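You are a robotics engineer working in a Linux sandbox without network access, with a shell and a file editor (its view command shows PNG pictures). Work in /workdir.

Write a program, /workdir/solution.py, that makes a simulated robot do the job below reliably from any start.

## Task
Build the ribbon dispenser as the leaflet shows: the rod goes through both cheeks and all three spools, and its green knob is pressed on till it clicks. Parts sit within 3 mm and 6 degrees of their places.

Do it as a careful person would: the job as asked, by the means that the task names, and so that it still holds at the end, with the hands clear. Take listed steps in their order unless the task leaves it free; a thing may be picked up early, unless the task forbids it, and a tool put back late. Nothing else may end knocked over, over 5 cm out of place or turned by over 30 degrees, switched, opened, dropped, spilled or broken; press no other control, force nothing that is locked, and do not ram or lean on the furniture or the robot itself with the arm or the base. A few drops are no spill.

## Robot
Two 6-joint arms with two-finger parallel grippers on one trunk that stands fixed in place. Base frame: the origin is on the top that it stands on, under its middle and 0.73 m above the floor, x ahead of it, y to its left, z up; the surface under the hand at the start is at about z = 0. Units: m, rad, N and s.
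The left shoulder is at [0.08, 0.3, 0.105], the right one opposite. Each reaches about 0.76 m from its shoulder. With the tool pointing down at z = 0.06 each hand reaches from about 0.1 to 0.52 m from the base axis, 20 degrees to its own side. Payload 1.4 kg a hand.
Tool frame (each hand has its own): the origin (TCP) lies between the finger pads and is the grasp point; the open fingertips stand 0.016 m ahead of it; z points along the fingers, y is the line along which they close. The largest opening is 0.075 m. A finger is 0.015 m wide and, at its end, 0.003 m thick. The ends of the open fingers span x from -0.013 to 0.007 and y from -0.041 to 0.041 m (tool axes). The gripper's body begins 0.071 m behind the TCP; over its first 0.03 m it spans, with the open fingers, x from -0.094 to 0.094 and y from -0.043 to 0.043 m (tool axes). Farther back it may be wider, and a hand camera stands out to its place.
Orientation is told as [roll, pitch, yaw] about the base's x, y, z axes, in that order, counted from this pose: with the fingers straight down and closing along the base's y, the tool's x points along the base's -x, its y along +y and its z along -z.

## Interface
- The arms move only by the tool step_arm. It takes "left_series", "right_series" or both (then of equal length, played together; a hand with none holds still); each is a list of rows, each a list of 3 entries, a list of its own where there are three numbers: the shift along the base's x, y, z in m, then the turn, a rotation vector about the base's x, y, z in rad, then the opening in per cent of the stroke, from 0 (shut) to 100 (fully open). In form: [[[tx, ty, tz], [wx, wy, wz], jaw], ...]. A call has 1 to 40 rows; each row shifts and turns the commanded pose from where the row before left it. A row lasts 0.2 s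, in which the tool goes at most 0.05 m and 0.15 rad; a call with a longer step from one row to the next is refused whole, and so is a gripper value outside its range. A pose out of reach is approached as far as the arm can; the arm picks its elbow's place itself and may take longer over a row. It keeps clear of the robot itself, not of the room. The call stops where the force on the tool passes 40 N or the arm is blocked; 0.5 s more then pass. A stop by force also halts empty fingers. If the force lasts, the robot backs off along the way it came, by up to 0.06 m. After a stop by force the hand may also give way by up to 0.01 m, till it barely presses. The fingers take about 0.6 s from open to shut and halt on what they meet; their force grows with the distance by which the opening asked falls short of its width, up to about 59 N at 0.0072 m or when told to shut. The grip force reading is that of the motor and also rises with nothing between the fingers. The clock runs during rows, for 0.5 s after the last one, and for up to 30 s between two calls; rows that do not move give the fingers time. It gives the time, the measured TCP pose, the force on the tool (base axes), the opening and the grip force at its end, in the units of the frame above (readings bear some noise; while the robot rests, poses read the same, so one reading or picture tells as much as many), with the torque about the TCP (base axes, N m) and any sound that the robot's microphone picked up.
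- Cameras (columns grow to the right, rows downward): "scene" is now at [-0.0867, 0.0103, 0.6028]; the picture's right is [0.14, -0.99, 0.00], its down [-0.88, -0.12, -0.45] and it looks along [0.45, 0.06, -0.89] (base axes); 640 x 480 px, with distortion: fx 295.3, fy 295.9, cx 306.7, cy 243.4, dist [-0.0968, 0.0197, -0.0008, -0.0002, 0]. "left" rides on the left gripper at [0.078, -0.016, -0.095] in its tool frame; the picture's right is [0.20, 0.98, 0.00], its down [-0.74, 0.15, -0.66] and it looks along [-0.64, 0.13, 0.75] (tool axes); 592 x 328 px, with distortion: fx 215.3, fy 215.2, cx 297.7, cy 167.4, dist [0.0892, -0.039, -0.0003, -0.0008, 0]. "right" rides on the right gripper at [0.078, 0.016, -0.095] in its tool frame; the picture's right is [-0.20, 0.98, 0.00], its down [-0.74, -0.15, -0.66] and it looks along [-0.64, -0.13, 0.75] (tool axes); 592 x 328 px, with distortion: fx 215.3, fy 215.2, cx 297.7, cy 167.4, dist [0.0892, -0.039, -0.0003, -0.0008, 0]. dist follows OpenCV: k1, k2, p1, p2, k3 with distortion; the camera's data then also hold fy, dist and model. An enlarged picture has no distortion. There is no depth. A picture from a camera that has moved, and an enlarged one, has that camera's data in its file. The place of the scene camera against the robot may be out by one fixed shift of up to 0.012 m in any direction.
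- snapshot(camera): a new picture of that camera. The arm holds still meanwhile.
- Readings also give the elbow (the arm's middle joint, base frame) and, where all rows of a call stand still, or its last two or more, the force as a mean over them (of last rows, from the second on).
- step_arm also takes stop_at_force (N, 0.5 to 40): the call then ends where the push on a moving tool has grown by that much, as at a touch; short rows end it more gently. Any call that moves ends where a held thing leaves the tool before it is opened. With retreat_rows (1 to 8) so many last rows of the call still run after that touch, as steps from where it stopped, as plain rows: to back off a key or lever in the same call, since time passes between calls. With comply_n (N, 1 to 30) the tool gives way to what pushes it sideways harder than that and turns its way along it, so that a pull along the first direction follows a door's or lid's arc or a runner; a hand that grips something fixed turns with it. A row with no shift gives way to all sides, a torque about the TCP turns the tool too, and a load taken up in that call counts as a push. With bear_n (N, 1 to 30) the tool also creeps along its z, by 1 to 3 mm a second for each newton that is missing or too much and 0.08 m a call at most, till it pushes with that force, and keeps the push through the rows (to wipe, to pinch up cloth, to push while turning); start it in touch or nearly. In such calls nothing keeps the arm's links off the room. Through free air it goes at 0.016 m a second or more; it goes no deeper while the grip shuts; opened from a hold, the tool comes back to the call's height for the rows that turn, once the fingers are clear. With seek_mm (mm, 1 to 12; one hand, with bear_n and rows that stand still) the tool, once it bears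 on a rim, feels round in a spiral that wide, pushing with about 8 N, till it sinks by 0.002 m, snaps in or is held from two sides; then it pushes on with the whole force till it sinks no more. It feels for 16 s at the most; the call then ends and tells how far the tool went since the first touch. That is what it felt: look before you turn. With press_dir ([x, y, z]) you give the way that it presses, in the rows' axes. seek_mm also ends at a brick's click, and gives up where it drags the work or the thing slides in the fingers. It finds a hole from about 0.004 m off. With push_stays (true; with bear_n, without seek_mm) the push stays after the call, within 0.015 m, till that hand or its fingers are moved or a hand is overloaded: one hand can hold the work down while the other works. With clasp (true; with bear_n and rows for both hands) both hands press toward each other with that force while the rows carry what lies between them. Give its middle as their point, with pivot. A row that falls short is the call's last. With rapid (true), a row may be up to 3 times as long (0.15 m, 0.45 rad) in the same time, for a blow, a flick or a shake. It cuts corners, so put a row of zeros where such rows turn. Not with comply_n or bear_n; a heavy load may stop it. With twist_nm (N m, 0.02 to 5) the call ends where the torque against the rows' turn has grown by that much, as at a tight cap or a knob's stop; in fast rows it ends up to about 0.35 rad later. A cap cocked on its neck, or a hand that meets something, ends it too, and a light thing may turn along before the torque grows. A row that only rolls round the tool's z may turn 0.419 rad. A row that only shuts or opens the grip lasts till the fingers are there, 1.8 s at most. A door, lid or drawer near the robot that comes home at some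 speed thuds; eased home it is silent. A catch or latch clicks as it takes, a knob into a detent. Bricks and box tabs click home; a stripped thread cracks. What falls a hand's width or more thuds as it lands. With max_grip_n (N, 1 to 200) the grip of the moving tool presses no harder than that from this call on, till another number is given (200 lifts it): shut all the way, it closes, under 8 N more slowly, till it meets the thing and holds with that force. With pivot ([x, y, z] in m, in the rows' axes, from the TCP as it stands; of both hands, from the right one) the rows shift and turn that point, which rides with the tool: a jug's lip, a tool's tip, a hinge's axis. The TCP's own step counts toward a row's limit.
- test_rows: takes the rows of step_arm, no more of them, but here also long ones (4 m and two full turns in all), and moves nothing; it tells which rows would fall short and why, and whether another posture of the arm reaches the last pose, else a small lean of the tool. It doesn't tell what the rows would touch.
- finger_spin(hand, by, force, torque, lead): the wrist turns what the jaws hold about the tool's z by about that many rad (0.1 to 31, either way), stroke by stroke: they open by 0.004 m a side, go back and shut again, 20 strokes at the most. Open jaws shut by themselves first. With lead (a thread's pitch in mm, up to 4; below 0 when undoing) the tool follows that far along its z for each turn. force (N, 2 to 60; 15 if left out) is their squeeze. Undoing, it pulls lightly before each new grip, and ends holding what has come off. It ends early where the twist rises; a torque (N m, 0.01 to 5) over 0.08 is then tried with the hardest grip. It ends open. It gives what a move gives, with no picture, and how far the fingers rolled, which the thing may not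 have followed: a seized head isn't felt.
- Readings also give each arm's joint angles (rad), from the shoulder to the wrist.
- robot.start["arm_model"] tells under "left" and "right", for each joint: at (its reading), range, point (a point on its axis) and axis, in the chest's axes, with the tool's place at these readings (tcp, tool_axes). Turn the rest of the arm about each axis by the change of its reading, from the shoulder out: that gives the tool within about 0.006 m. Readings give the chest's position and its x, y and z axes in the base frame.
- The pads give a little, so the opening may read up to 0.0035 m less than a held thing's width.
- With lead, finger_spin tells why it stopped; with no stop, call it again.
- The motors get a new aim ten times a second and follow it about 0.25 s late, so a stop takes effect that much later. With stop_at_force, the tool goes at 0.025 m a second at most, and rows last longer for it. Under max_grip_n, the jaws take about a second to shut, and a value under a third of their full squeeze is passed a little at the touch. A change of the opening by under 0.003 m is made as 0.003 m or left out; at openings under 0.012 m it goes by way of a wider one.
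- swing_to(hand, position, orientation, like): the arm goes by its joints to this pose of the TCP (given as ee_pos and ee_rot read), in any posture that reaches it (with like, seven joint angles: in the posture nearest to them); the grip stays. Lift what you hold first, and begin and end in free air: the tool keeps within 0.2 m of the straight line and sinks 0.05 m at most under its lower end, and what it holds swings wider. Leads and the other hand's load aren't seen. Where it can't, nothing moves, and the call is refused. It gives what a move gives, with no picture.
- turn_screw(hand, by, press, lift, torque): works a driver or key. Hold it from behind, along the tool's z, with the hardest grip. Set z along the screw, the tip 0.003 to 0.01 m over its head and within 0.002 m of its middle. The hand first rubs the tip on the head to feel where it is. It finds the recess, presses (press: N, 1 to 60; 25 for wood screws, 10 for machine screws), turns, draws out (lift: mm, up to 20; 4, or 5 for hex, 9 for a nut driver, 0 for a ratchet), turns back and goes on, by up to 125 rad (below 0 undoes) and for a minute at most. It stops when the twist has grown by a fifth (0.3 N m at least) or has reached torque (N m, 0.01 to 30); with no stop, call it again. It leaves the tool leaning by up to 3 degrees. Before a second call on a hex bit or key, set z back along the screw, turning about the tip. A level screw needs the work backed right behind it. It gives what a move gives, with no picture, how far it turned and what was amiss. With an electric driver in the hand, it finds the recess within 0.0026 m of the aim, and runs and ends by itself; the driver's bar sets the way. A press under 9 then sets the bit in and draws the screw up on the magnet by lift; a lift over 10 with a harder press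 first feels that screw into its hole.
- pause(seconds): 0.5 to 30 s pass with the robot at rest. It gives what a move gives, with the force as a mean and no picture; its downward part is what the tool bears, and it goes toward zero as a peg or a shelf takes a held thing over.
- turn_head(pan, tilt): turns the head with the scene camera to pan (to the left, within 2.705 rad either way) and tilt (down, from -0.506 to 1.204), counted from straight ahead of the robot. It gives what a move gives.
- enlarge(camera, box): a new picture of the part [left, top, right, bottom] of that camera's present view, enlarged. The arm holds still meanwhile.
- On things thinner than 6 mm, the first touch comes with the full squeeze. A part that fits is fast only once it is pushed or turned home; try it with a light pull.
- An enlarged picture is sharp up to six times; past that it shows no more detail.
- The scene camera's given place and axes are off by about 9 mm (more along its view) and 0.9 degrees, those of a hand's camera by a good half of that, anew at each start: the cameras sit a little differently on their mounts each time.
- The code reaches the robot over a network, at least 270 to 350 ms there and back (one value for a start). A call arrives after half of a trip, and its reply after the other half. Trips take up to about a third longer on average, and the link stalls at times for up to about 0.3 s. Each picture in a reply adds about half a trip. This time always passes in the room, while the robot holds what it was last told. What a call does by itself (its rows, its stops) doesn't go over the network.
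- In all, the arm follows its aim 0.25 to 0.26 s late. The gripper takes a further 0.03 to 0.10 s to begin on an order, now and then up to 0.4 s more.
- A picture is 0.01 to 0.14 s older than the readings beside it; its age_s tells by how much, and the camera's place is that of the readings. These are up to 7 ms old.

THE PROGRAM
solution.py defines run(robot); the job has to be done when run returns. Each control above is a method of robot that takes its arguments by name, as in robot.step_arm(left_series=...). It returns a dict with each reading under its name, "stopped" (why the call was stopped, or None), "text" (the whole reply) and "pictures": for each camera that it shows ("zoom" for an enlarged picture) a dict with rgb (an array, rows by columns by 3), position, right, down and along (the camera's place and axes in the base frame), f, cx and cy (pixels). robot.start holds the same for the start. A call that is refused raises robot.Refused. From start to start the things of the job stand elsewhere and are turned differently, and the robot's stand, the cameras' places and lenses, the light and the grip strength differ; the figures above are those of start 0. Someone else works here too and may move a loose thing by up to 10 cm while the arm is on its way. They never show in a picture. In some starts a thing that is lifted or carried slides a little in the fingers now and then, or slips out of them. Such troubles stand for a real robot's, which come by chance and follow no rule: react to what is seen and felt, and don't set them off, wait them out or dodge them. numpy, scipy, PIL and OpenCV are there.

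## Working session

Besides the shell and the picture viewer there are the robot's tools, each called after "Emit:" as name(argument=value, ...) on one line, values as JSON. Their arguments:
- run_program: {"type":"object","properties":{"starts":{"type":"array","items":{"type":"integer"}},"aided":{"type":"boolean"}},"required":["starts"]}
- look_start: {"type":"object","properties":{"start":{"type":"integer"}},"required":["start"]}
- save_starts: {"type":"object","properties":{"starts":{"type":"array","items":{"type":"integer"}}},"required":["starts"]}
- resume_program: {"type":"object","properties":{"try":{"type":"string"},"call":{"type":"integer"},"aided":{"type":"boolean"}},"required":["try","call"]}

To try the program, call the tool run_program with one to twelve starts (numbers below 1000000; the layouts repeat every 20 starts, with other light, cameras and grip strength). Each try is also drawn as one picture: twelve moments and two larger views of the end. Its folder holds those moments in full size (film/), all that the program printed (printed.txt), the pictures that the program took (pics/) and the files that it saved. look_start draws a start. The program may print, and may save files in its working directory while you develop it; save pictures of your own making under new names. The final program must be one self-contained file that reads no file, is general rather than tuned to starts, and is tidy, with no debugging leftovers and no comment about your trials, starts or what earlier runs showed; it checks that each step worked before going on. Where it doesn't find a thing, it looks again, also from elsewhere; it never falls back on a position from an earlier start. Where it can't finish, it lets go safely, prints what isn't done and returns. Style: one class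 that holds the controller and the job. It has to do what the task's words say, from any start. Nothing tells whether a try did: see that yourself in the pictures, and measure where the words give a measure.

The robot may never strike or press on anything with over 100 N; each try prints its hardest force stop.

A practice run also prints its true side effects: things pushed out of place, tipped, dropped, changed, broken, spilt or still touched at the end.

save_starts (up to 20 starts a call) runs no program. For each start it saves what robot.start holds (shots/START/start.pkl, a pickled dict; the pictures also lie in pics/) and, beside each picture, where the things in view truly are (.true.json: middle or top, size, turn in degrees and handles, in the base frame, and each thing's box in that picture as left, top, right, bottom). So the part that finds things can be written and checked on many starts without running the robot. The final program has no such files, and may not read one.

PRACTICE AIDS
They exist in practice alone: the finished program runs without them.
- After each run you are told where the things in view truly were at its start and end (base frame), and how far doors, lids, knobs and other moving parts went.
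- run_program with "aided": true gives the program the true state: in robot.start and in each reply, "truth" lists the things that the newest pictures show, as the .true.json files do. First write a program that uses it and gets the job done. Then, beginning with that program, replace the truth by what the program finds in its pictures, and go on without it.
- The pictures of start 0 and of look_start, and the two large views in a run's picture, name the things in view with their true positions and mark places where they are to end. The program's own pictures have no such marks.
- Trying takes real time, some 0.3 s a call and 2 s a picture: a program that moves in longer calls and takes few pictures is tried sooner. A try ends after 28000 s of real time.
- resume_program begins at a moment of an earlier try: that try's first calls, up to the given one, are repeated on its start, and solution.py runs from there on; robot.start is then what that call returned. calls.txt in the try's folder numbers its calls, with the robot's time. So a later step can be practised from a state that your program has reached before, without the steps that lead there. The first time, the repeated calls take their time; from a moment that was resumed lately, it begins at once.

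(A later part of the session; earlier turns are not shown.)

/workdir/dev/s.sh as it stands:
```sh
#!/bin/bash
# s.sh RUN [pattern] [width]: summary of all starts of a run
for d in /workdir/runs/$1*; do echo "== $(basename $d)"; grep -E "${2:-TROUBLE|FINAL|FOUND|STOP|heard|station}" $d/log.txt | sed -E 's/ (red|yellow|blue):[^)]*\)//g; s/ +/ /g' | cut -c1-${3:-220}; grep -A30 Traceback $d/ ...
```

Emit:
run_program(starts=[61,63,64,65,66,67,68,69,70,73,74,75], aided=true)

```text
start 61: the program ran to its end; ended at 703 s after 428 calls; force stops 0; side effects: none; picture: runs/032_start61/film.png
truly, at the start (base frame, m): dispenser base middle [0.187, 0.053, 0.018], turned -168.0 degrees; red ribbon spool middle [0.363, 0.119, 0.036], turned 82.0 degrees; yellow ribbon spool middle [0.38, 0.234, 0.036], turned 82.0 degrees; blue ribbon spool middle [0.372, 0.179, 0.036], turned 82.0 degrees; dispenser cheek middle [0.241, 0.211, 0.037], turned 33.0 degrees; dispenser cheek middle [0.284, 0.239, 0.037], turned 33.0 degrees; dispenser rod middle [0.385, -0.131, 0.023], turned -106.0 degrees; end knob middle [0.364, -0.046, 0.022], turned 77.0 degrees; spool rest middle [0.371, 0.175, 0.009], turned -98.0 degrees; slotted rack middle [0.263, 0.225, 0.008], turned -57.0 degrees; letter l type block middle [0.386, 0.463, 0.012], turned -84.0 degrees; rod rest middle [0.363, -0.12, 0.012], turned -110.0 degrees; lock wedge middle [0.296, 0.472, 0.011], turned -86.0 degrees; letter a type block middle [0.372, 0.535, 0.012], turned -80.0 degrees; letter t type block middle [0.293, 0.542, 0.012], turned -105.0 degrees; dispenser leaflet middle [0.593, 0.059, 0.133], turned -95.0 degrees
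truly, at the end (base frame, m): dispenser base middle [0.224, 0.018, 0.018], turned -90.0 degrees; red ribbon spool middle [0.224, 0.053, 0.048], turned 180.0 degrees; yellow ribbon spool middle [0.224, 0.013, 0.048], turned -1.0 degrees; blue ribbon spool middle [0.224, -0.022, 0.048], turned 0.0 degrees; dispenser cheek middle [0.224, -0.048, 0.04], turned 90.0 degrees; dispenser cheek middle [0.225, 0.084, 0.04], turned 90.0 degrees; dispenser rod middle [0.224, 0.013, 0.048], turned 180.0 degrees; end knob middle [0.225, 0.101, 0.048], turned 179.0 degrees; lock wedge middle [0.296, 0.472, 0.011], turned -86.0 degrees; letter t type block middle [0.293, 0.542, 0.012], turned -105.0 degrees; letter l type block middle [0.386, 0.463, 0.012], turned -84.0 degrees; slotted rack middle [0.263, 0.225, 0.008], turned -57.0 degrees; letter a type block middle [0.372, 0.535, 0.012], turned -80.0 degrees; spool rest middle [0.371, 0.175, 0.009], turned -98.0 degrees; letter u type block middle [0.432, 0.629, 0.012], turned -166.0 degrees; rod rest middle [0.363, -0.121, 0.012], turned -110.0 degrees
The dispenser is built.

start 63: the program ran to its end; ended at 700 s after 408 calls; force stops 0; side effects: none; picture: runs/032_start63/film.png
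truly, at the start (base frame, m): dispenser base middle [0.186, 0.002, 0.018], turned 51.0 degrees; red ribbon spool middle [0.328, 0.166, 0.036], turned 83.0 degrees; yellow ribbon spool middle [0.342, 0.281, 0.036], turned 83.0 degrees; blue ribbon spool middle [0.335, 0.225, 0.036], turned 83.0 degrees; dispenser cheek middle [0.157, 0.181, 0.037], turned 4.0 degrees; dispenser cheek middle [0.209, 0.185, 0.037], turned 4.0 degrees; dispenser rod middle [0.383, -0.165, 0.023], turned -76.0 degrees; end knob middle [0.322, -0.102, 0.022], turned 107.0 degrees; spool rest middle [0.335, 0.221, 0.009], turned -97.0 degrees; rod rest middle [0.358, -0.167, 0.012], turned -79.0 degrees; letter l type block middle [0.263, 0.394, 0.012], turned -75.0 degrees; letter a type block middle [0.239, 0.463, 0.012], turned -71.0 degrees; slotted rack middle [0.183, 0.183, 0.008], turned -86.0 degrees; dispenser leaflet middle [0.524, 0.041, 0.133], turned -85.0 degrees; letter t type block middle [0.159, 0.458, 0.012], turned -96.0 degrees; letter u type block middle [0.283, 0.566, 0.012], turned -157.0 degrees
truly, at the end (base frame, m): dispenser base middle [0.221, 0.017, 0.018], turned -90.0 degrees; red ribbon spool middle [0.221, 0.051, 0.048], turned -3.0 degrees; yellow ribbon spool middle [0.221, 0.011, 0.048], turned -10.0 degrees; blue ribbon spool middle [0.221, -0.024, 0.048], turned 0.0 degrees; dispenser cheek middle [0.221, -0.049, 0.04], turned 90.0 degrees; dispenser cheek middle [0.221, 0.083, 0.04], turned 90.0 degrees; dispenser rod middle [0.221, 0.011, 0.048], turned 0.0 degrees; end knob middle [0.221, 0.099, 0.048], turned 180.0 degrees; lock wedge middle [0.173, 0.389, 0.011], turned -77.0 degrees; letter l type block middle [0.263, 0.394, 0.012],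 turned -75.0 degrees; letter a type block middle [0.239, 0.463, 0.012], turned -71.0 degrees; letter t type block middle [0.159, 0.458, 0.012], turned -96.0 degrees; letter u type block middle [0.283, 0.566, 0.012], turned -157.0 degrees; spool rest middle [0.335, 0.221, 0.009], turned -97.0 degrees; slotted rack middle [0.183, 0.183, 0.008], turned -85.0 degrees; letter h type block middle [0.282, 0.656, 0.012], turned -93.0 degrees
Setback: the fingers missed the knob.
The dispenser is built.

start 64: the program ran to its end; ended at 655 s after 462 calls; force stops 0; side effects: none; picture: runs/032_start64/film.png
truly, at the start (base frame, m): dispenser base middle [0.257, -0.007, 0.018], turned 53.0 degrees; red ribbon spool middle [0.4, 0.036, 0.036], turned 96.0 degrees; yellow ribbon spool middle [0.388, 0.151, 0.036], turned 96.0 degrees; blue ribbon spool middle [0.394, 0.095, 0.036], turned 96.0 degrees; dispenser cheek middle [0.222, 0.176, 0.037], turned 6.0 degrees; dispenser cheek middle [0.273, 0.181, 0.037], turned 6.0 degrees; dispenser rod middle [0.344, -0.237, 0.023], turned -66.0 degrees; end knob middle [0.273, -0.185, 0.022], turned 117.0 degrees; letter l type block middle [0.338, 0.296, 0.012], turned -74.0 degrees; letter a type block middle [0.313, 0.364, 0.012], turned -70.0 degrees; rod rest middle [0.319, -0.242, 0.012], turned -70.0 degrees; lock wedge middle [0.248, 0.289, 0.011], turned -76.0 degrees; letter t type block middle [0.233, 0.358, 0.012], turned -95.0 degrees; letter u type block middle [0.355, 0.467, 0.012], turned -156.0 degrees; slotted rack middle [0.248, 0.179, 0.008], turned -84.0 degrees; spool rest middle [0.394, 0.091, 0.009], turned -84.0 degrees
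truly, at the end (base frame, m): dispenser base middle [0.22, 0.016, 0.018], turned -90.0 degrees; red ribbon spool middle [0.22, 0.05, 0.048], turned 180.0 degrees; yellow ribbon spool middle [0.22, 0.01, 0.048], turned 180.0 degrees; blue ribbon spool middle [0.219, -0.025, 0.048], turned 96.0 degrees; dispenser cheek middle [0.22, -0.05, 0.04], turned 90.0 degrees; dispenser cheek middle [0.22, 0.082, 0.04], turned 90.0 degrees; dispenser rod middle [0.22, 0.008, 0.048], turned 180.0 degrees; end knob middle [0.292, 0.035, 0.012], turned 19.0 degrees; letter t type block middle [0.233, 0.358, 0.012], turned -95.0 degrees; letter a type block middle [0.313, 0.364, 0.012], turned -70.0 degrees; lock wedge middle [0.248, 0.289, 0.011], turned -76.0 degrees; letter u type block middle [0.355, 0.467, 0.012], turned -156.0 degrees; letter l type block middle [0.338, 0.296, 0.012], turned -74.0 degrees; letter h type block middle [0.353, 0.557, 0.012], turned -92.0 degrees; rod rest middle [0.319, -0.243, 0.012], turned -70.0 degrees; slotted rack middle [0.247, 0.179, 0.008], turned -84.0 degrees
Setback: the knob is out of reach.
Setback: the knob is out of reach.
Setback: the knob is out of reach.
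Setback: the knob is out of reach.
Setback: the knob is out of reach.
Setback: the knob is out of reach.
Not done: knob.

start 65: the program ran to its end; ended at 708 s after 420 calls; force stops 0; side effects: none; picture: runs/032_start65/film.png
truly, at the start (base frame, m): dispenser base middle [0.238, -0.103, 0.018], turned 35.0 degrees; red ribbon spool middle [0.425, 0.031, 0.036], turned 102.0 degrees; yellow ribbon spool middle [0.401, 0.145, 0.036], turned 102.0 degrees; blue ribbon spool middle [0.412, 0.09, 0.036], turned 102.0 degrees; dispenser cheek middle [0.158, 0.177, 0.037], turned -19.0 degrees; dispenser cheek middle [0.207, 0.161, 0.037], turned -19.0 degrees; dispenser rod middle [0.333, -0.335, 0.023], turned -76.0 degrees; end knob middle [0.271, -0.272, 0.022], turned 107.0 degrees; letter l type block middle [0.365, 0.283, 0.012], turned -77.0 degrees; letter a type block middle [0.343, 0.353, 0.012], turned -73.0 degrees; rod rest middle [0.308, -0.337, 0.012], turned -79.0 degrees; lock wedge middle [0.275, 0.281, 0.011], turned -79.0 degrees; letter t type block middle [0.264, 0.351, 0.012], turned -98.0 degrees; letter u type block middle [0.391, 0.454, 0.012], turned -159.0 degrees; spool rest middle [0.413, 0.086, 0.009], turned -78.0 degrees; letter h type block middle [0.395, 0.544, 0.012], turned -95.0 degrees
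truly, at the end (base frame, m): dispenser base middle [0.219, 0.008, 0.018], turned -90.0 degrees; red ribbon spool middle [0.219, 0.042, 0.048], turned 180.0 degrees; yellow ribbon spool middle [0.219, 0.002, 0.048], turned 180.0 degrees; blue ribbon spool middle [0.219, -0.032, 0.048], turned -69.0 degrees; dispenser cheek middle [0.22, 0.073, 0.04], turned 90.0 degrees; dispenser cheek middle [0.219, -0.058, 0.04], turned 90.0 degrees; dispenser rod middle [0.219, 0.003, 0.048], turned -180.0 degrees; end knob middle [0.219, 0.091, 0.048], turned -1.0 degrees; letter t type block middle [0.264, 0.351, 0.012], turned -98.0 degrees; rod rest middle [0.312, -0.338, 0.012], turned -81.0 degrees; lock wedge middle [0.275, 0.281, 0.011], turned -79.0 degrees; letter a type block middle [0.343, 0.353, 0.012], turned -73.0 degrees; letter u type block middle [0.391, 0.454, 0.012], turned -159.0 degrees; letter l type block middle [0.365, 0.283, 0.012], turned -77.0 degrees; letter h type block middle [0.395, 0.544, 0.012], turned -95.0 degrees; slotted rack middle [0.182, 0.169, 0.008], turned -109.0 degrees
The dispenser is built.

start 66: the program ran to its end; ended at 754 s after 462 calls; force stops 0; side effects: none; picture: runs/032_start66/film.png
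truly, at the start (base frame, m): dispenser base middle [0.266, 0.013, 0.018], turned 106.0 degrees; red ribbon spool middle [0.411, 0.036, 0.036], turned 93.0 degrees; yellow ribbon spool middle [0.405, 0.151, 0.036], turned 93.0 degrees; blue ribbon spool middle [0.408, 0.096, 0.036], turned 93.0 degrees; dispenser cheek middle [0.211, 0.186, 0.037], turned 4.0 degrees; dispenser cheek middle [0.263, 0.19, 0.037], turned 4.0 degrees; dispenser rod middle [0.426, -0.195, 0.023], turned -52.0 degrees; end knob middle [0.345, -0.163, 0.022], turned 131.0 degrees; letter l type block middle [0.337, 0.364, 0.012], turned -73.0 degrees; rod rest middle [0.404, -0.207, 0.012], turned -56.0 degrees; lock wedge middle [0.248, 0.357, 0.011], turned -75.0 degrees; letter a type block middle [0.312, 0.432, 0.012], turned -69.0 degrees; slotted rack middle [0.237, 0.188, 0.008], turned -86.0 degrees; spool rest middle [0.408, 0.092, 0.009], turned -87.0 degrees; letter u type block middle [0.353, 0.536, 0.012], turned -155.0 degrees; dispenser leaflet middle [0.601, -0.056, 0.133], turned -87.0 degrees
truly, at the end (base frame, m): dispenser base middle [0.222, 0.016, 0.018], turned -91.0 degrees; red ribbon spool middle [0.223, 0.05, 0.048], turned 179.0 degrees; yellow ribbon spool middle [0.222, 0.01, 0.048], turned 179.0 degrees; blue ribbon spool middle [0.222, -0.023, 0.048], turned 179.0 degrees; dispenser cheek middle [0.222, -0.049, 0.04], turned 90.0 degrees; dispenser cheek middle [0.223, 0.082, 0.04], turned 89.0 degrees; dispenser rod middle [0.222, 0.011, 0.048], turned 179.0 degrees; end knob middle [0.223, 0.099, 0.048], turned 178.0 degrees; letter t type block middle [0.232, 0.426, 0.012], turned -94.0 degrees; lock wedge middle [0.248, 0.357, 0.011], turned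 -75.0 degrees; letter a type block middle [0.312, 0.432, 0.012], turned -69.0 degrees; letter l type block middle [0.337, 0.364, 0.012], turned -73.0 degrees; letter u type block middle [0.353, 0.536, 0.012], turned -155.0 degrees; slotted rack middle [0.237, 0.188, 0.008], turned -86.0 degrees; letter h type block middle [0.35, 0.626, 0.012], turned -91.0 degrees; rod rest middle [0.403, -0.207, 0.012], turned -56.0 degrees
Setback: the blue has left the hand.
The dispenser is built.

start 67: the program ran to its end; ended at 363 s after 291 calls; force stops 1, the hardest at 40 N; side effects: none; picture: runs/032_start67/film.png
truly, at the start (base frame, m): dispenser base middle [0.212, -0.048, 0.018], turned -112.0 degrees; red ribbon spool middle [0.334, -0.041, 0.036], turned 81.0 degrees; yellow ribbon spool middle [0.351, 0.074, 0.036], turned 81.0 degrees; blue ribbon spool middle [0.343, 0.018, 0.036], turned 81.0 degrees; dispenser cheek middle [0.122, 0.134, 0.037], turned -15.0 degrees; dispenser cheek middle [0.172, 0.12, 0.037], turned -15.0 degrees; dispenser rod middle [0.23, -0.34, 0.023], turned -105.0 degrees; end knob middle [0.207, -0.255, 0.022], turned 78.0 degrees; letter a type block middle [0.299, 0.311, 0.012], turned -79.0 degrees; letter l type block middle [0.312, 0.24, 0.012], turned -83.0 degrees; rod rest middle [0.207, -0.329, 0.012], turned -109.0 degrees; letter u type block middle [0.358, 0.406, 0.012], turned -165.0 degrees; letter t type block middle [0.219, 0.319, 0.012], turned -104.0 degrees; lock wedge middle [0.223, 0.248, 0.011], turned -85.0 degrees; letter h type block middle [0.372, 0.495, 0.012], turned -101.0 degrees; type leaflet middle [0.586, 0.495, 0.133], turned -95.0 degrees
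truly, at the end (base frame, m): dispenser base middle [0.236, 0.017, 0.018], turned -100.0 degrees; red ribbon spool middle [0.334, -0.041, 0.036], turned 81.0 degrees; yellow ribbon spool middle [0.351, 0.074, 0.036], turned 81.0 degrees; blue ribbon spool middle [0.343, 0.018, 0.036], turned 81.0 degrees; dispenser cheek middle [0.35, -0.14, 0.004], turned 150.0 degrees; dispenser cheek middle [0.171, 0.121, 0.037], turned -15.0 degrees; dispenser rod middle [0.23, -0.34, 0.023], turned -105.0 degrees; end knob middle [0.207, -0.255, 0.022], turned 78.0 degrees; letter t type block middle [0.219, 0.319, 0.012], turned -104.0 degrees; rod rest middle [0.207, -0.329, 0.012], turned -109.0 degrees; letter a type block middle [0.299, 0.311, 0.012], turned -79.0 degrees; letter u type block middle [0.358, 0.406, 0.012], turned -165.0 degrees; lock wedge middle [0.223, 0.248, 0.011], turned -85.0 degrees; letter h type block middle [0.372, 0.495, 0.012], turned -101.0 degrees; letter l type block middle [0.312, 0.24, 0.012], turned -83.0 degrees; slotted rack middle [0.147, 0.128, 0.008], turned -105.0 degrees
Setback: the right hand did not get to its place.
Setback: the cheek 1 is out of reach.
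Setback: the cheek 1 is out of reach.
Setback: the cheek 1 is out of reach.
Setback: the fingers missed the base.
Setback: the right hand did not get to its place.
Not done: cheek 1, cheek 2, red, yellow, blue, rod, knob.

start 68: the program ran to its end; ended at 857 s after 565 calls; force stops 0; side effects: none; picture: runs/032_start68/film.png
truly, at the start (base frame, m): dispenser base middle [0.192, -0.125, 0.018], turned -30.0 degrees; red ribbon spool middle [0.342, 0.111, 0.036], turned 98.0 degrees; yellow ribbon spool middle [0.325, 0.226, 0.036], turned 98.0 degrees; blue ribbon spool middle [0.333, 0.17, 0.036], turned 98.0 degrees; dispenser cheek middle [0.121, 0.074, 0.037], turned 23.0 degrees; dispenser cheek middle [0.169, 0.094, 0.037], turned 23.0 degrees; dispenser rod middle [0.4, -0.203, 0.023], turned -74.0 degrees; end knob middle [0.337, -0.143, 0.022], turned 109.0 degrees; letter l type block middle [0.289, 0.281, 0.012], turned -73.0 degrees; rod rest middle [0.375, -0.206, 0.012], turned -78.0 degrees; letter a type block middle [0.262, 0.349, 0.012], turned -69.0 degrees; spool rest middle [0.334, 0.166, 0.009], turned -82.0 degrees; letter u type block middle [0.302, 0.453, 0.012], turned -155.0 degrees; lock wedge middle [0.199, 0.272, 0.011], turned -75.0 degrees; letter t type block middle [0.182, 0.341, 0.012], turned -94.0 degrees; letter h type block middle [0.299, 0.543, 0.012], turned -91.0 degrees
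truly, at the end (base frame, m): dispenser base middle [0.249, -0.126, 0.018], turned -90.0 degrees; red ribbon spool middle [0.387, -0.145, 0.049], turned -174.0 degrees; yellow ribbon spool middle [0.396, -0.181, 0.042], turned -169.0 degrees; blue ribbon spool middle [0.401, -0.205, 0.042], turned 39.0 degrees; dispenser cheek middle [0.409, -0.243, 0.037], turned -78.0 degrees; dispenser cheek middle [0.249, -0.06, 0.04], turned 90.0 degrees; dispenser rod middle [0.401, -0.204, 0.045], turned -139.0 degrees; end knob middle [0.337, -0.142, 0.022], turned 88.0 degrees; letter t type block middle [0.182, 0.341, 0.012], turned -94.0 degrees; letter a type block middle [0.262, 0.349, 0.012], turned -69.0 degrees; letter u type block middle [0.302, 0.453, 0.012], turned -155.0 degrees; lock wedge middle [0.199, 0.272, 0.011], turned -75.0 degrees; letter l type block middle [0.289, 0.281, 0.012], turned -73.0 degrees; letter h type block middle [0.299, 0.543, 0.012], turned -91.0 degrees; rod rest middle [0.375, -0.206, 0.012], turned -78.0 degrees; spool rest middle [0.334, 0.167, 0.009], turned -82.0 degrees
Setback: the rod is not where it was.
While putting back: the rod is not where it was.
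Setback: the base is not in sight.
Setback: the base is not in sight.
Setback: the base is not in sight.
Setback: the base is not in sight.
Setback: the base is not in sight.
Not done: rod, knob.

start 69: the program ran to its end; ended at 621 s after 346 calls; force stops 0; side effects: none; picture: runs/032_start69/film.png
truly, at the start (base frame, m): dispenser base middle [0.188, -0.015, 0.018], turned 134.0 degrees; red ribbon spool middle [0.399, 0.101, 0.036], turned 90.0 degrees; yellow ribbon spool middle [0.4, 0.217, 0.036], turned 90.0 degrees; blue ribbon spool middle [0.399, 0.161, 0.036], turned 90.0 degrees; dispenser cheek middle [0.19, 0.142, 0.037], turned 17.0 degrees; dispenser cheek middle [0.24, 0.157, 0.037], turned 17.0 degrees; dispenser rod middle [0.434, -0.122, 0.023], turned -69.0 degrees; end knob middle [0.366, -0.066, 0.022], turned 113.0 degrees; letter l type block middle [0.327, 0.357, 0.012], turned -73.0 degrees; spool rest middle [0.399, 0.157, 0.009], turned -90.0 degrees; letter a type block middle [0.301, 0.425, 0.012], turned -69.0 degrees; lock wedge middle [0.237, 0.349, 0.011], turned -75.0 degrees; rod rest middle [0.409, -0.126, 0.012], turned -73.0 degrees; slotted rack middle [0.215, 0.15, 0.008], turned -73.0 degrees; letter u type block middle [0.343, 0.528, 0.012], turned -155.0 degrees; dispenser leaflet middle [0.59, 0.067, 0.133], turned -82.0 degrees
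truly, at the end (base frame, m): dispenser base middle [0.235, 0.0, 0.018], turned -89.0 degrees; red ribbon spool middle [0.235, 0.034, 0.048], turned -179.0 degrees; yellow ribbon spool middle [0.235, -0.005, 0.048], turned 1.0 degrees; blue ribbon spool middle [0.235, -0.039, 0.048], turned -179.0 degrees; dispenser cheek middle [0.236, -0.065, 0.04], turned 91.0 degrees; dispenser cheek middle [0.234, 0.066, 0.04], turned 91.0 degrees; dispenser rod middle [0.235, -0.005, 0.048], turned -179.0 degrees; end knob middle [0.234, 0.083, 0.048], turned -180.0 degrees; letter t type block middle [0.221, 0.418, 0.012], turned -94.0 degrees; lock wedge middle [0.237, 0.349, 0.011], turned -75.0 degrees; letter a type block middle [0.301, 0.425, 0.012], turned -69.0 degrees; letter l type block middle [0.327, 0.357, 0.012], turned -73.0 degrees; letter u type block middle [0.343, 0.528, 0.012], turned -155.0 degrees; letter h type block middle [0.34, 0.619, 0.012], turned -91.0 degrees; slotted rack middle [0.215, 0.15, 0.008], turned -73.0 degrees; spool rest middle [0.399, 0.157, 0.009], turned -90.0 degrees
The dispenser is built.

start 70: the program ran to its end; ended at 653 s after 354 calls; force stops 0; side effects: none; picture: runs/032_start70/film.png
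truly, at the start (base frame, m): dispenser base middle [0.185, -0.059, 0.018], turned 41.0 degrees; red ribbon spool middle [0.402, 0.218, 0.036], turned 86.0 degrees; yellow ribbon spool middle [0.411, 0.334, 0.036], turned 86.0 degrees; blue ribbon spool middle [0.407, 0.278, 0.036], turned 86.0 degrees; dispenser cheek middle [0.253, 0.166, 0.037], turned -33.0 degrees; dispenser cheek middle [0.296, 0.137, 0.037], turned -33.0 degrees; dispenser rod middle [0.419, -0.204, 0.023], turned -93.0 degrees; end knob middle [0.379, -0.126, 0.022], turned 90.0 degrees; spool rest middle [0.406, 0.274, 0.009], turned -94.0 degrees; letter l type block middle [0.39, 0.392, 0.012], turned -84.0 degrees; rod rest middle [0.395, -0.198, 0.012], turned -97.0 degrees; lock wedge middle [0.3, 0.401, 0.011], turned -86.0 degrees; letter a type block middle [0.377, 0.464, 0.012], turned -80.0 degrees; slotted rack middle [0.275, 0.151, 0.008], turned -123.0 degrees; letter t type block middle [0.297, 0.472, 0.012], turned -105.0 degrees; letter u type block middle [0.436, 0.559, 0.012], turned -166.0 degrees
truly, at the end (base frame, m): dispenser base middle [0.213, 0.006, 0.018], turned -90.0 degrees; red ribbon spool middle [0.213, 0.04, 0.048], turned -132.0 degrees; yellow ribbon spool middle [0.213, 0.0, 0.048], turned -178.0 degrees; blue ribbon spool middle [0.213, -0.035, 0.048], turned 0.0 degrees; dispenser cheek middle [0.213, 0.072, 0.04], turned 90.0 degrees; dispenser cheek middle [0.213, -0.06, 0.04], turned 90.0 degrees; dispenser rod middle [0.213, -0.001, 0.048], turned -180.0 degrees; end knob middle [0.213, 0.087, 0.048], turned -180.0 degrees; lock wedge middle [0.3, 0.401, 0.011], turned -86.0 degrees; letter t type block middle [0.297, 0.472, 0.012], turned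 -105.0 degrees; letter a type block middle [0.377, 0.464, 0.012], turned -80.0 degrees; letter l type block middle [0.39, 0.392, 0.012], turned -84.0 degrees; spool rest middle [0.406, 0.274, 0.009], turned -94.0 degrees; slotted rack middle [0.275, 0.151, 0.008], turned -123.0 degrees; letter u type block middle [0.436, 0.559, 0.012], turned -166.0 degrees; rod rest middle [0.396, -0.199, 0.012], turned -97.0 degrees
The dispenser is built.

start 73: the program ran to its end; ended at 869 s after 559 calls; force stops 0; side effects: none; picture: runs/032_start73/film.png
truly, at the start (base frame, m): dispenser base middle [0.158, 0.051, 0.018], turned 136.0 degrees; red ribbon spool middle [0.421, -0.032, 0.036], turned 78.0 degrees; yellow ribbon spool middle [0.444, 0.082, 0.036], turned 78.0 degrees; blue ribbon spool middle [0.433, 0.027, 0.036], turned 78.0 degrees; dispenser cheek middle [0.28, 0.103, 0.037], turned 5.0 degrees; dispenser cheek middle [0.331, 0.108, 0.037], turned 5.0 degrees; dispenser rod middle [0.394, -0.374, 0.023], turned -103.0 degrees; end knob middle [0.368, -0.29, 0.022], turned 80.0 degrees; letter l type block middle [0.364, 0.257, 0.012], turned -75.0 degrees; letter a type block middle [0.34, 0.326, 0.012], turned -71.0 degrees; rod rest middle [0.371, -0.364, 0.012], turned -106.0 degrees; lock wedge middle [0.275, 0.252, 0.011], turned -77.0 degrees; letter u type block middle [0.385, 0.428, 0.012], turned -157.0 degrees; letter t type block middle [0.261, 0.321, 0.012], turned -96.0 degrees; slotted rack middle [0.305, 0.106, 0.008], turned -85.0 degrees; letter h type block middle [0.384, 0.518, 0.012], turned -93.0 degrees
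truly, at the end (base frame, m): dispenser base middle [0.196, -0.114, 0.018], turned -92.0 degrees; red ribbon spool middle [0.412, -0.313, 0.05], turned 162.0 degrees; yellow ribbon spool middle [0.402, -0.351, 0.043], turned 159.0 degrees; blue ribbon spool middle [0.393, -0.383, 0.042], turned 162.0 degrees; dispenser cheek middle [0.386, -0.413, 0.037], turned 72.0 degrees; dispenser cheek middle [0.198, -0.047, 0.04], turned 88.0 degrees; dispenser rod middle [0.395, -0.377, 0.045], turned -19.0 degrees; end knob middle [0.368, -0.29, 0.022], turned 58.0 degrees; letter t type block middle [0.261, 0.321, 0.012], turned -96.0 degrees; letter a type block middle [0.34, 0.326, 0.012], turned -71.0 degrees; rod rest middle [0.371, -0.364, 0.012], turned -107.0 degrees; lock wedge middle [0.275, 0.252, 0.011], turned -77.0 degrees; letter u type block middle [0.385, 0.428, 0.012], turned -157.0 degrees; letter h type block middle [0.384, 0.518, 0.012], turned -93.0 degrees; letter l type block middle [0.364, 0.257, 0.012], turned -75.0 degrees; slotted rack middle [0.304, 0.106, 0.008], turned -84.0 degrees
Setback: the rod has left the hand.
Setback: the fingers missed the rod.
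Setback: the rod is not where it was.
Setback: the base is not in sight.
Setback: the base is not in sight.
Setback: the base is not in sight.
Not done: rod, knob.

start 74: the program ran to its end; ended at 271 s after 156 calls; force stops 0; side effects: none; picture: runs/032_start74/film.png
truly, at the start (base frame, m): dispenser base middle [0.133, -0.03, 0.018], turned 105.0 degrees; red ribbon spool middle [0.331, 0.109, 0.036], turned 82.0 degrees; yellow ribbon spool middle [0.346, 0.224, 0.036], turned 82.0 degrees; blue ribbon spool middle [0.339, 0.169, 0.036], turned 82.0 degrees; dispenser cheek middle [0.133, 0.202, 0.037], turned -29.0 degrees; dispenser cheek middle [0.179, 0.177, 0.037], turned -29.0 degrees; dispenser rod middle [0.284, -0.299, 0.023], turned -73.0 degrees; end knob middle [0.219, -0.239, 0.022], turned 110.0 degrees; letter l type block middle [0.295, 0.326, 0.012], turned -75.0 degrees; spool rest middle [0.338, 0.165, 0.009], turned -98.0 degrees; rod rest middle [0.259, -0.302, 0.012], turned -76.0 degrees; letter a type block middle [0.271, 0.395, 0.012], turned -71.0 degrees; lock wedge middle [0.205, 0.321, 0.011], turned -77.0 degrees; letter u type block middle [0.316, 0.497, 0.012], turned -157.0 degrees; dispenser leaflet middle [0.546, -0.081, 0.133], turned -91.0 degrees; slotted rack middle [0.156, 0.189, 0.008], turned -119.0 degrees
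truly, at the end (base frame, m): dispenser base middle [0.221, 0.019, 0.018], turned -90.0 degrees; red ribbon spool middle [0.331, 0.109, 0.036], turned 82.0 degrees; yellow ribbon spool middle [0.346, 0.224, 0.036], turned 82.0 degrees; blue ribbon spool middle [0.339, 0.169, 0.036], turned 82.0 degrees; dispenser cheek middle [0.133, 0.202, 0.037], turned -29.0 degrees; dispenser cheek middle [0.179, 0.177, 0.037], turned -29.0 degrees; dispenser rod middle [0.284, -0.299, 0.023], turned -73.0 degrees; end knob middle [0.219, -0.239, 0.022], turned 110.0 degrees; letter t type block middle [0.191, 0.39, 0.012], turned -96.0 degrees; letter a type block middle [0.271, 0.395, 0.012], turned -71.0 degrees; lock wedge middle [0.205, 0.321, 0.011], turned -77.0 degrees; letter l type block middle [0.295, 0.326, 0.012], turned -75.0 degrees; rod rest middle [0.259, -0.302, 0.012], turned -76.0 degrees; letter u type block middle [0.316, 0.497, 0.012], turned -157.0 degrees; letter h type block middle [0.316, 0.587, 0.012], turned -93.0 degrees; slotted rack middle [0.156, 0.189, 0.008], turned -119.0 degrees
Setback: the right hand did not get to its place.
Setback: the right hand did not get to its place.
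Setback: the right hand did not get to its place.
Setback: the right hand did not get to its place.
Setback: the left hand did not get to its place.
Setback: the left hand did not get to its place.
Not done: cheek 1, cheek 2, red, yellow, blue, rod, knob.

start 75: the program ran to its end; ended at 221 s after 130 calls; force stops 0; side effects: none; picture: runs/032_start75/film.png
truly, at the start (base frame, m): dispenser base middle [0.216, -0.05, 0.018], turned -116.0 degrees; red ribbon spool middle [0.398, 0.049, 0.036], turned 85.0 degrees; yellow ribbon spool middle [0.409, 0.164, 0.036], turned 85.0 degrees; blue ribbon spool middle [0.404, 0.109, 0.036], turned 85.0 degrees; dispenser cheek middle [0.136, 0.191, 0.037], turned -25.0 degrees; dispenser cheek middle [0.183, 0.169, 0.037], turned -25.0 degrees; dispenser rod middle [0.394, -0.136, 0.023], turned -96.0 degrees; end knob middle [0.359, -0.056, 0.022], turned 87.0 degrees; letter l type block middle [0.324, 0.352, 0.012], turned -82.0 degrees; letter a type block middle [0.309, 0.423, 0.012], turned -78.0 degrees; lock wedge middle [0.234, 0.358, 0.011], turned -84.0 degrees; rod rest middle [0.37, -0.129, 0.012], turned -100.0 degrees; spool rest middle [0.403, 0.105, 0.009], turned -95.0 degrees; letter u type block middle [0.365, 0.519, 0.012], turned -164.0 degrees; dispenser leaflet middle [0.55, -0.064, 0.133], turned -94.0 degrees; slotted rack middle [0.16, 0.18, 0.008], turned -115.0 degrees
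truly, at the end (base frame, m): dispenser base middle [0.219, 0.016, 0.018], turned -90.0 degrees; red ribbon spool middle [0.398, 0.049, 0.036], turned 85.0 degrees; yellow ribbon spool middle [0.409, 0.164, 0.036], turned 85.0 degrees; blue ribbon spool middle [0.404, 0.109, 0.036], turned 85.0 degrees; dispenser cheek middle [0.136, 0.191, 0.037], turned -25.0 degrees; dispenser cheek middle [0.183, 0.169, 0.037], turned -25.0 degrees; dispenser rod middle [0.394, -0.136, 0.023], turned -96.0 degrees; end knob middle [0.359, -0.056, 0.022], turned 87.0 degrees; letter t type block middle [0.229, 0.428, 0.012], turned -103.0 degrees; lock wedge middle [0.234, 0.358, 0.011], turned -84.0 degrees; letter a type block middle [0.309, 0.423, 0.012], turned -78.0 degrees; letter l type block middle [0.324, 0.352, 0.012], turned -82.0 degrees; letter u type block middle [0.365, 0.519, 0.012], turned -164.0 degrees; slotted rack middle [0.16, 0.18, 0.008], turned -115.0 degrees; letter h type block middle [0.376, 0.609, 0.012], turned -100.0 degrees; rod rest middle [0.37, -0.129, 0.012], turned -100.0 degrees
Setback: the right hand did not get to its place.
Setback: the right hand did not get to its place.
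Setback: the right hand did not get to its place.
Setback: the right hand did not get to its place.
Setback: the right hand did not get to its place.
Setback: the right hand did not get to its place.
Not done: cheek 1, cheek 2, red, yellow, blue, rod, knob.
```

```bash
cd /workdir && dev/s.sh 032 "TROUBLE|FINAL|FOUND|STOP|station|BLIND" 200
```

```text
== 032_start61
[428 703] FINAL cheek 1(-0.0 0.1 0.4 | 0.0 0.1 -0.1) cheek 2(0.0 0.4 -0.1 | 0.0 -0.0 0.1) red(-0.2 -0.0 -0.7 | 0.0 -0.0 0.1) yellow(-0.4 0.1 -0.8 | 0.0 0.2 -0.4) blue(0.3 -0.1 -0.4 | 0.0 -0.2 0.2) rod
== 032_start63
[298 510] TROUBLE RuntimeError('the fingers missed the knob') 
[408 699] FINAL cheek 1(-0.3 0.1 0.0 | 0.0 0.2 0.1) cheek 2(0.1 -0.1 -0.2 | 0.0 -0.1 -0.0) red(-0.4 -0.1 -0.7 | 0.0 -0.1 0.3) yellow(-0.8 -0.1 -0.9 | 0.0 0.5 -0.7) blue(0.2 -0.1 -0.4 | 0.0 0.0 -0.1) r
== 032_start64
[218 337] station rod right None [ 330. -100. 12.4] [ 0.17 -0.98 0.05] [2.89 3. 3.02 3.03 3.05 3.07]
[401 556] station knob right None [330. 50. 12.] [ 0.34 -0.94 0. ] [2.24 2.29 2.31 2.34 2.34 2.63]
[427 617] TROUBLE RuntimeError('the knob is out of reach') 
[434 617] TROUBLE RuntimeError('the knob is out of reach') 
[441 617] TROUBLE RuntimeError('the knob is out of reach') 
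[448 617] TROUBLE RuntimeError('the knob is out of reach') 
[455 617] TROUBLE RuntimeError('the knob is out of reach') 
[462 617] TROUBLE RuntimeError('the knob is out of reach') 
== 032_start65
[214 357] station rod right None [ 330. -190. 12.4] [ 0.17 -0.98 0.05] [3.37 4.05 4.07 4.09 4.26 4.26]
[420 708] FINAL cheek 1(0.8 0.2 -0.1 | 0.0 -0.0 -1.7) cheek 2(-0.2 0.1 0.4 | 0.0 -0.3 0.2) red(-0.2 -0.0 -0.6 | 0.0 -0.2 0.4) yellow(-0.2 -0.0 -0.3 | 0.0 0.0 -0.1) blue(-0.0 -0.1 -0.8 | 0.0 -0.1 0.1) 
== 032_start66
[177 346] step 15 l [380.4 67. 139. ] F[-0.2 -0.1 -0.6] g0.0/0 STOP stopped in row 5 (left hand): the held thing left the tool; the commanded pose is now the measured one
[177 346] TROUBLE RuntimeError('the blue has left the hand') 
[189 355] FOUND blue scene 0.77 None [392.53 115.96 24.68] [-0.92 -0.25 0.29] (-0.5 -0.0 -0.3 t23)
[259 429] station rod right None [ 300. -250. 12.4] [ 0.17 -0.98 0.05] [3.35 3.87 3.98 3.98 4.01 4.13]
[462 754] FINAL cheek 1(0.1 -0.2 -0.3 | 0.0 0.3 -0.0) cheek 2(-0.0 0.2 -0.3 | 0.0 0.2 0.2) red(0.2 -0.1 -0.5 | 0.0 -0.1 0.2) yellow(-0.0 -0.1 -0.7 | 0.0 0.1 -0.1) blue(-0.2 -0.2 -0.7 | 0.0 -0.0 -0.0) 
== 032_start67
[42 60] BLIND fit s41 rack:0(-1.3 0.3 -0.5 y-0.4) c1:-(-1.4 0.2 0.1 y-0.4) c2:-(-1.2 0.4 0.1 y-0.4)
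[49 78] step 18 r [ 208.7 -412.9 134.2] F[1.3 0.2 1.1] g75.0/0 STOP stopped in row 1 (left hand): the held thing left the tool; the commanded pose is now the measured one
[49 78] TROUBLE RuntimeError('the right hand did not get to its place') 
[61 86] FOUND cheek 1 scene 0.7 None [198.25 75.34 20.69] [-0.64 0.75 -0.17] (-1.6 -0.6 0.2 y0.2 t101)
[82 142] BLIND fit s82 c1:24(-11.4 0.9 -8.9 y7.0 t103)
[85 142] TROUBLE RuntimeError('the cheek 1 is out of reach') 
[89 142] BLIND fit s89 c1:23(-7.9 1.1 -9.5 y5.7 t103)
[92 142] TROUBLE RuntimeError('the cheek 1 is out of reach') 
[96 142] BLIND fit s96 c1:27(-7.4 1.7 -10.0 y6.0 t103)
[99 142] TROUBLE RuntimeError('the cheek 1 is out of reach') 
[108 142] FOUND cheek 1 scene 0.72 None [185.54 79.41 23.6 ] [ 0.01 0.97 -0.23] (-1.2 -0.4 0.5 y0.1 t103)
[114 181] BLIND fit s113 base:16(48.3 13.6 -0.5 y0.5)
[118 195] TROUBLE RuntimeError('the fingers missed the base') 
[250 246] station cheek 1 right None [ 330. -160. 23.6] [-0.71 -0.71 0. ] [10.13 10.35 10.51 10.54 10.74 10.95]
[287 353] step 6 r [ 329.1 -148.8 49. ] F[ 0.3 -1. 0.2] g15.8/0 STOP stopped in row 3 (right hand): the force on the tool passed its limit at 40 N (the readings are from after the stop); the commanded
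[287 353] TROUBLE RuntimeError('the right hand did not get to its place') 
== 032_start68
[301 493] TROUBLE RuntimeError('the rod is not where it was') 
[362 563] TROUBLE in put_back: the rod is not where it was
[371 584] BLIND fit s371 base:5(4.1 138.3 -0.5 y-4.2) c1:3(9.0 138.0 0.1 y-4.3) c2:26(-0.7 6.4 0.1 y-4.5)
[409 638] TROUBLE RuntimeError('the base is not in sight') 
[410 638] BLIND fit s410 base:38(-0.9 45.4 -0.5 y-0.4) c1:0(-0.5 45.3 0.1 y-0.4) c2:26(-1.4 -86.4 -0.0 y-0.5)
[448 692] TROUBLE RuntimeError('the base is not in sight') 
[449 692] BLIND fit s449 base:32(-0.9 48.9 -0.5 y179.5) c1:33(-1.5 -83.2 0.1 y-0.5) c2:0(-0.4 48.9 0.1 y-0.5)
[487 747] TROUBLE RuntimeError('the base is not in sight') 
[488 747] BLIND fit s488 base:37(-0.9 45.3 -0.5 y-0.4) c1:0(-0.5 45.3 0.1 y-0.4) c2:27(-1.3 -86.2 0.0 y-0.7)
[526 802] TROUBLE RuntimeError('the base is not in sight') 
[527 802] BLIND fit s527 base:33(-0.9 48.9 -0.5 y179.6) c1:30(-1.5 -83.3 0.1 y-0.4) c2:0(-0.4 48.9 0.1 y-0.4)
[565 857] TROUBLE RuntimeError('the base is not in sight') 
== 032_start69
[346 620] FINAL cheek 1(0.2 -0.3 0.1 | 0.0 0.1 0.1) cheek 2(-0.1 0.2 -0.3 | 0.0 -0.1 0.2) red(0.2 -0.2 -0.6 | 0.0 -0.1 0.4) yellow(-0.5 -0.2 -0.3 | 0.0 0.4 -0.5) blue(-0.5 -0.3 -0.9 | 0.0 0.1 -0.1) ro
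== 032_start70
[354 653] FINAL cheek 1(0.0 0.4 -0.1 | 0.0 0.1 -0.3) cheek 2(0.3 0.4 -0.2 | 0.0 -0.1 0.3) red(-0.4 0.2 -0.6 | 0.0 -0.1 0.2) yellow(-0.5 0.3 -0.7 | 0.0 -0.2 0.2) blue(0.2 0.1 -0.4 | 0.0 0.1 -0.2) rod(1
== 032_start73
[183 363] step 20 r [ 349.3 -404.2 105.8] F[-1.2 -0.1 -0.5] g0.0/38 STOP stopped in row 5 (right hand): the held thing left the tool; the commanded pose is now the measured one
[183 363] TROUBLE RuntimeError('the rod has left the hand') 
[195 371] FOUND rod scene 0.75 None [ 376.93 -456.28 12.26] [ 0.04 -0.02 1. ] (14.7 -13.2 -19.9)
[237 371] station rod right rod rest [ 373.01 -447.67 22.5 ] [-0.28 -0.96 0. ] [4.3 4.49 5.38 5.42 5.46 5.56]
[245 436] TROUBLE RuntimeError('the fingers missed the rod') 
[365 590] TROUBLE RuntimeError('the rod is not where it was') 
[430 677] BLIND fit s430 base:6(3.3 138.3 -0.5 y0.3) c1:0(3.2 137.3 0.1 y0.3) c2:22(-0.6 5.1 0.1 y0.2)
[472 741] TROUBLE RuntimeError('the base is not in sight') 
[473 741] BLIND fit s473 base:17(215.7 -219.3 -0.5 y59.8) c1:16(-30.1 114.8 3.1 y-14.2) c2:0(81.6 44.5 3.1 y-14.2)
[515 804] TROUBLE RuntimeError('the base is not in sight') 
[516 804] BLIND fit s516 base:15(209.7 -224.8 -0.5 y-132.2) c1:0(67.0 28.2 3.1 y-26.2) c2:14(-27.8 120.2 3.1 y-26.3)
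[559 868] TROUBLE RuntimeError('the base is not in sight') 
== 032_start74
[64 109] step 8 r [130.1 201.6 74.8] F[-0.2 8.4 1.2] g30.2/0 STOP the arm can: row 7 (row 7: the arm would meet the robot's body; short by 0.006 m and 0.0 rad)
[64 109] TROUBLE RuntimeError('the right hand did not get to its place') 
[82 139] step 9 r [126.6 203. 73.6] F[0.8 6.8 1.1] g30.6/0 STOP the arm can: row 8 (row 8: the arm would meet the robot's body; short by 0.003 m and 0.0 rad)
[82 139] TROUBLE RuntimeError('the right hand did not get to its place') 
[100 169] step 9 r [129. 202.6 79.1] F[0.8 4.5 1.4] g30.2/0 STOP the arm can: row 8 (row 8: the arm would meet the robot's body; short by 0.004 m and 0.0 rad)
[100 169] TROUBLE RuntimeError('the right hand did not get to its place') 
[118 199] step 9 r [127.9 202.2 77.7] F[0.7 2.7 0.3] g30.4/0 STOP the arm can: row 7 (row 7: the arm would meet the other arm; short by 0.004 m and 0.0 rad)
[118 199] TROUBLE RuntimeError('the right hand did not get to its place') 
[135 225] BLIND fit s134 rack:18(-3.7 -0.7 -0.5 y-0.2) c1:-(-3.3 -1.4 -0.1 y-0.3) c2:-(-4.0 -1.4 0.1 y-0.2)
[136 230] step 10 l [144.3 209.2 69.2] F[0.7 0.6 0.5] g29.8/0 STOP the arm can: row 10 (row 10: the arm would meet the robot's body; short by 0.004 m and 0.0 rad)
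[136 230] TROUBLE RuntimeError('the left hand did not get to its place') 
[152 260] step 9 l [144.6 209.4 68.3] F[ 1.6 -1.5 1. ] g29.6/0 STOP the arm can: row 9 (row 9: the arm would meet the robot's body; short by 0.005 m and 0.0 rad)
[152 260] TROUBLE RuntimeError('the left hand did not get to its place') 
== 032_start75
[42 66] step 6 r [122.3 196.5 117.2] F[ 0.8 0.2 -0.3] g74.9/0 STOP the arm can: row 2 (row 2: the arm would meet the other arm; short by 0.004 m and 0.017 rad)
[42 66] TROUBLE RuntimeError('the right hand did not get to its place') 
[54 87] step 6 r [123.2 196.6 109.9] F[1.5 3.3 1.4] g74.9/0 STOP the arm can: row 2 (row 2: the arm would meet the other arm; short by 0.004 m and 0.017 rad)
[54 87] TROUBLE RuntimeError('the right hand did not get to its place') 
[69 115] step 9 r [125. 201.2 80.3] F[-1.3 -3.8 -0.7] g30.0/0 STOP the arm can: row 8 (row 8: the arm would meet the robot's body; short by 0.003 m and 0.0 rad)
[69 115] TROUBLE RuntimeError('the right hand did not get to its place') 
[88 147] step 9 r [129.1 198.8 82. ] F[0.2 2.6 0.7] g29.6/0 STOP the arm can: row 7 (row 7: the arm would meet the other arm; short by 0.006 m and 0.0 rad)
[88 147] TROUBLE RuntimeError('the right hand did not get to its place') 
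[107 179] step 9 r [126.3 201.7 80.7] F[0.8 0.2 0.7] g29.6/0 STOP the arm can: row 8 (row 8: the arm would meet the robot's body; short by 0.004 m and 0.0 rad)
[107 179] TROUBLE RuntimeError('the right hand did not get to its place') 
[126 210] step 9 r [128.3 199.7 83.2] F[1. 2.4 0.6] g29.6/0 STOP the arm can: row 6 (row 6: the arm would meet the other arm; short by 0.004 m and 0.0 rad)
[126 210] TROUBLE RuntimeError('the right hand did not get to its place') 
```

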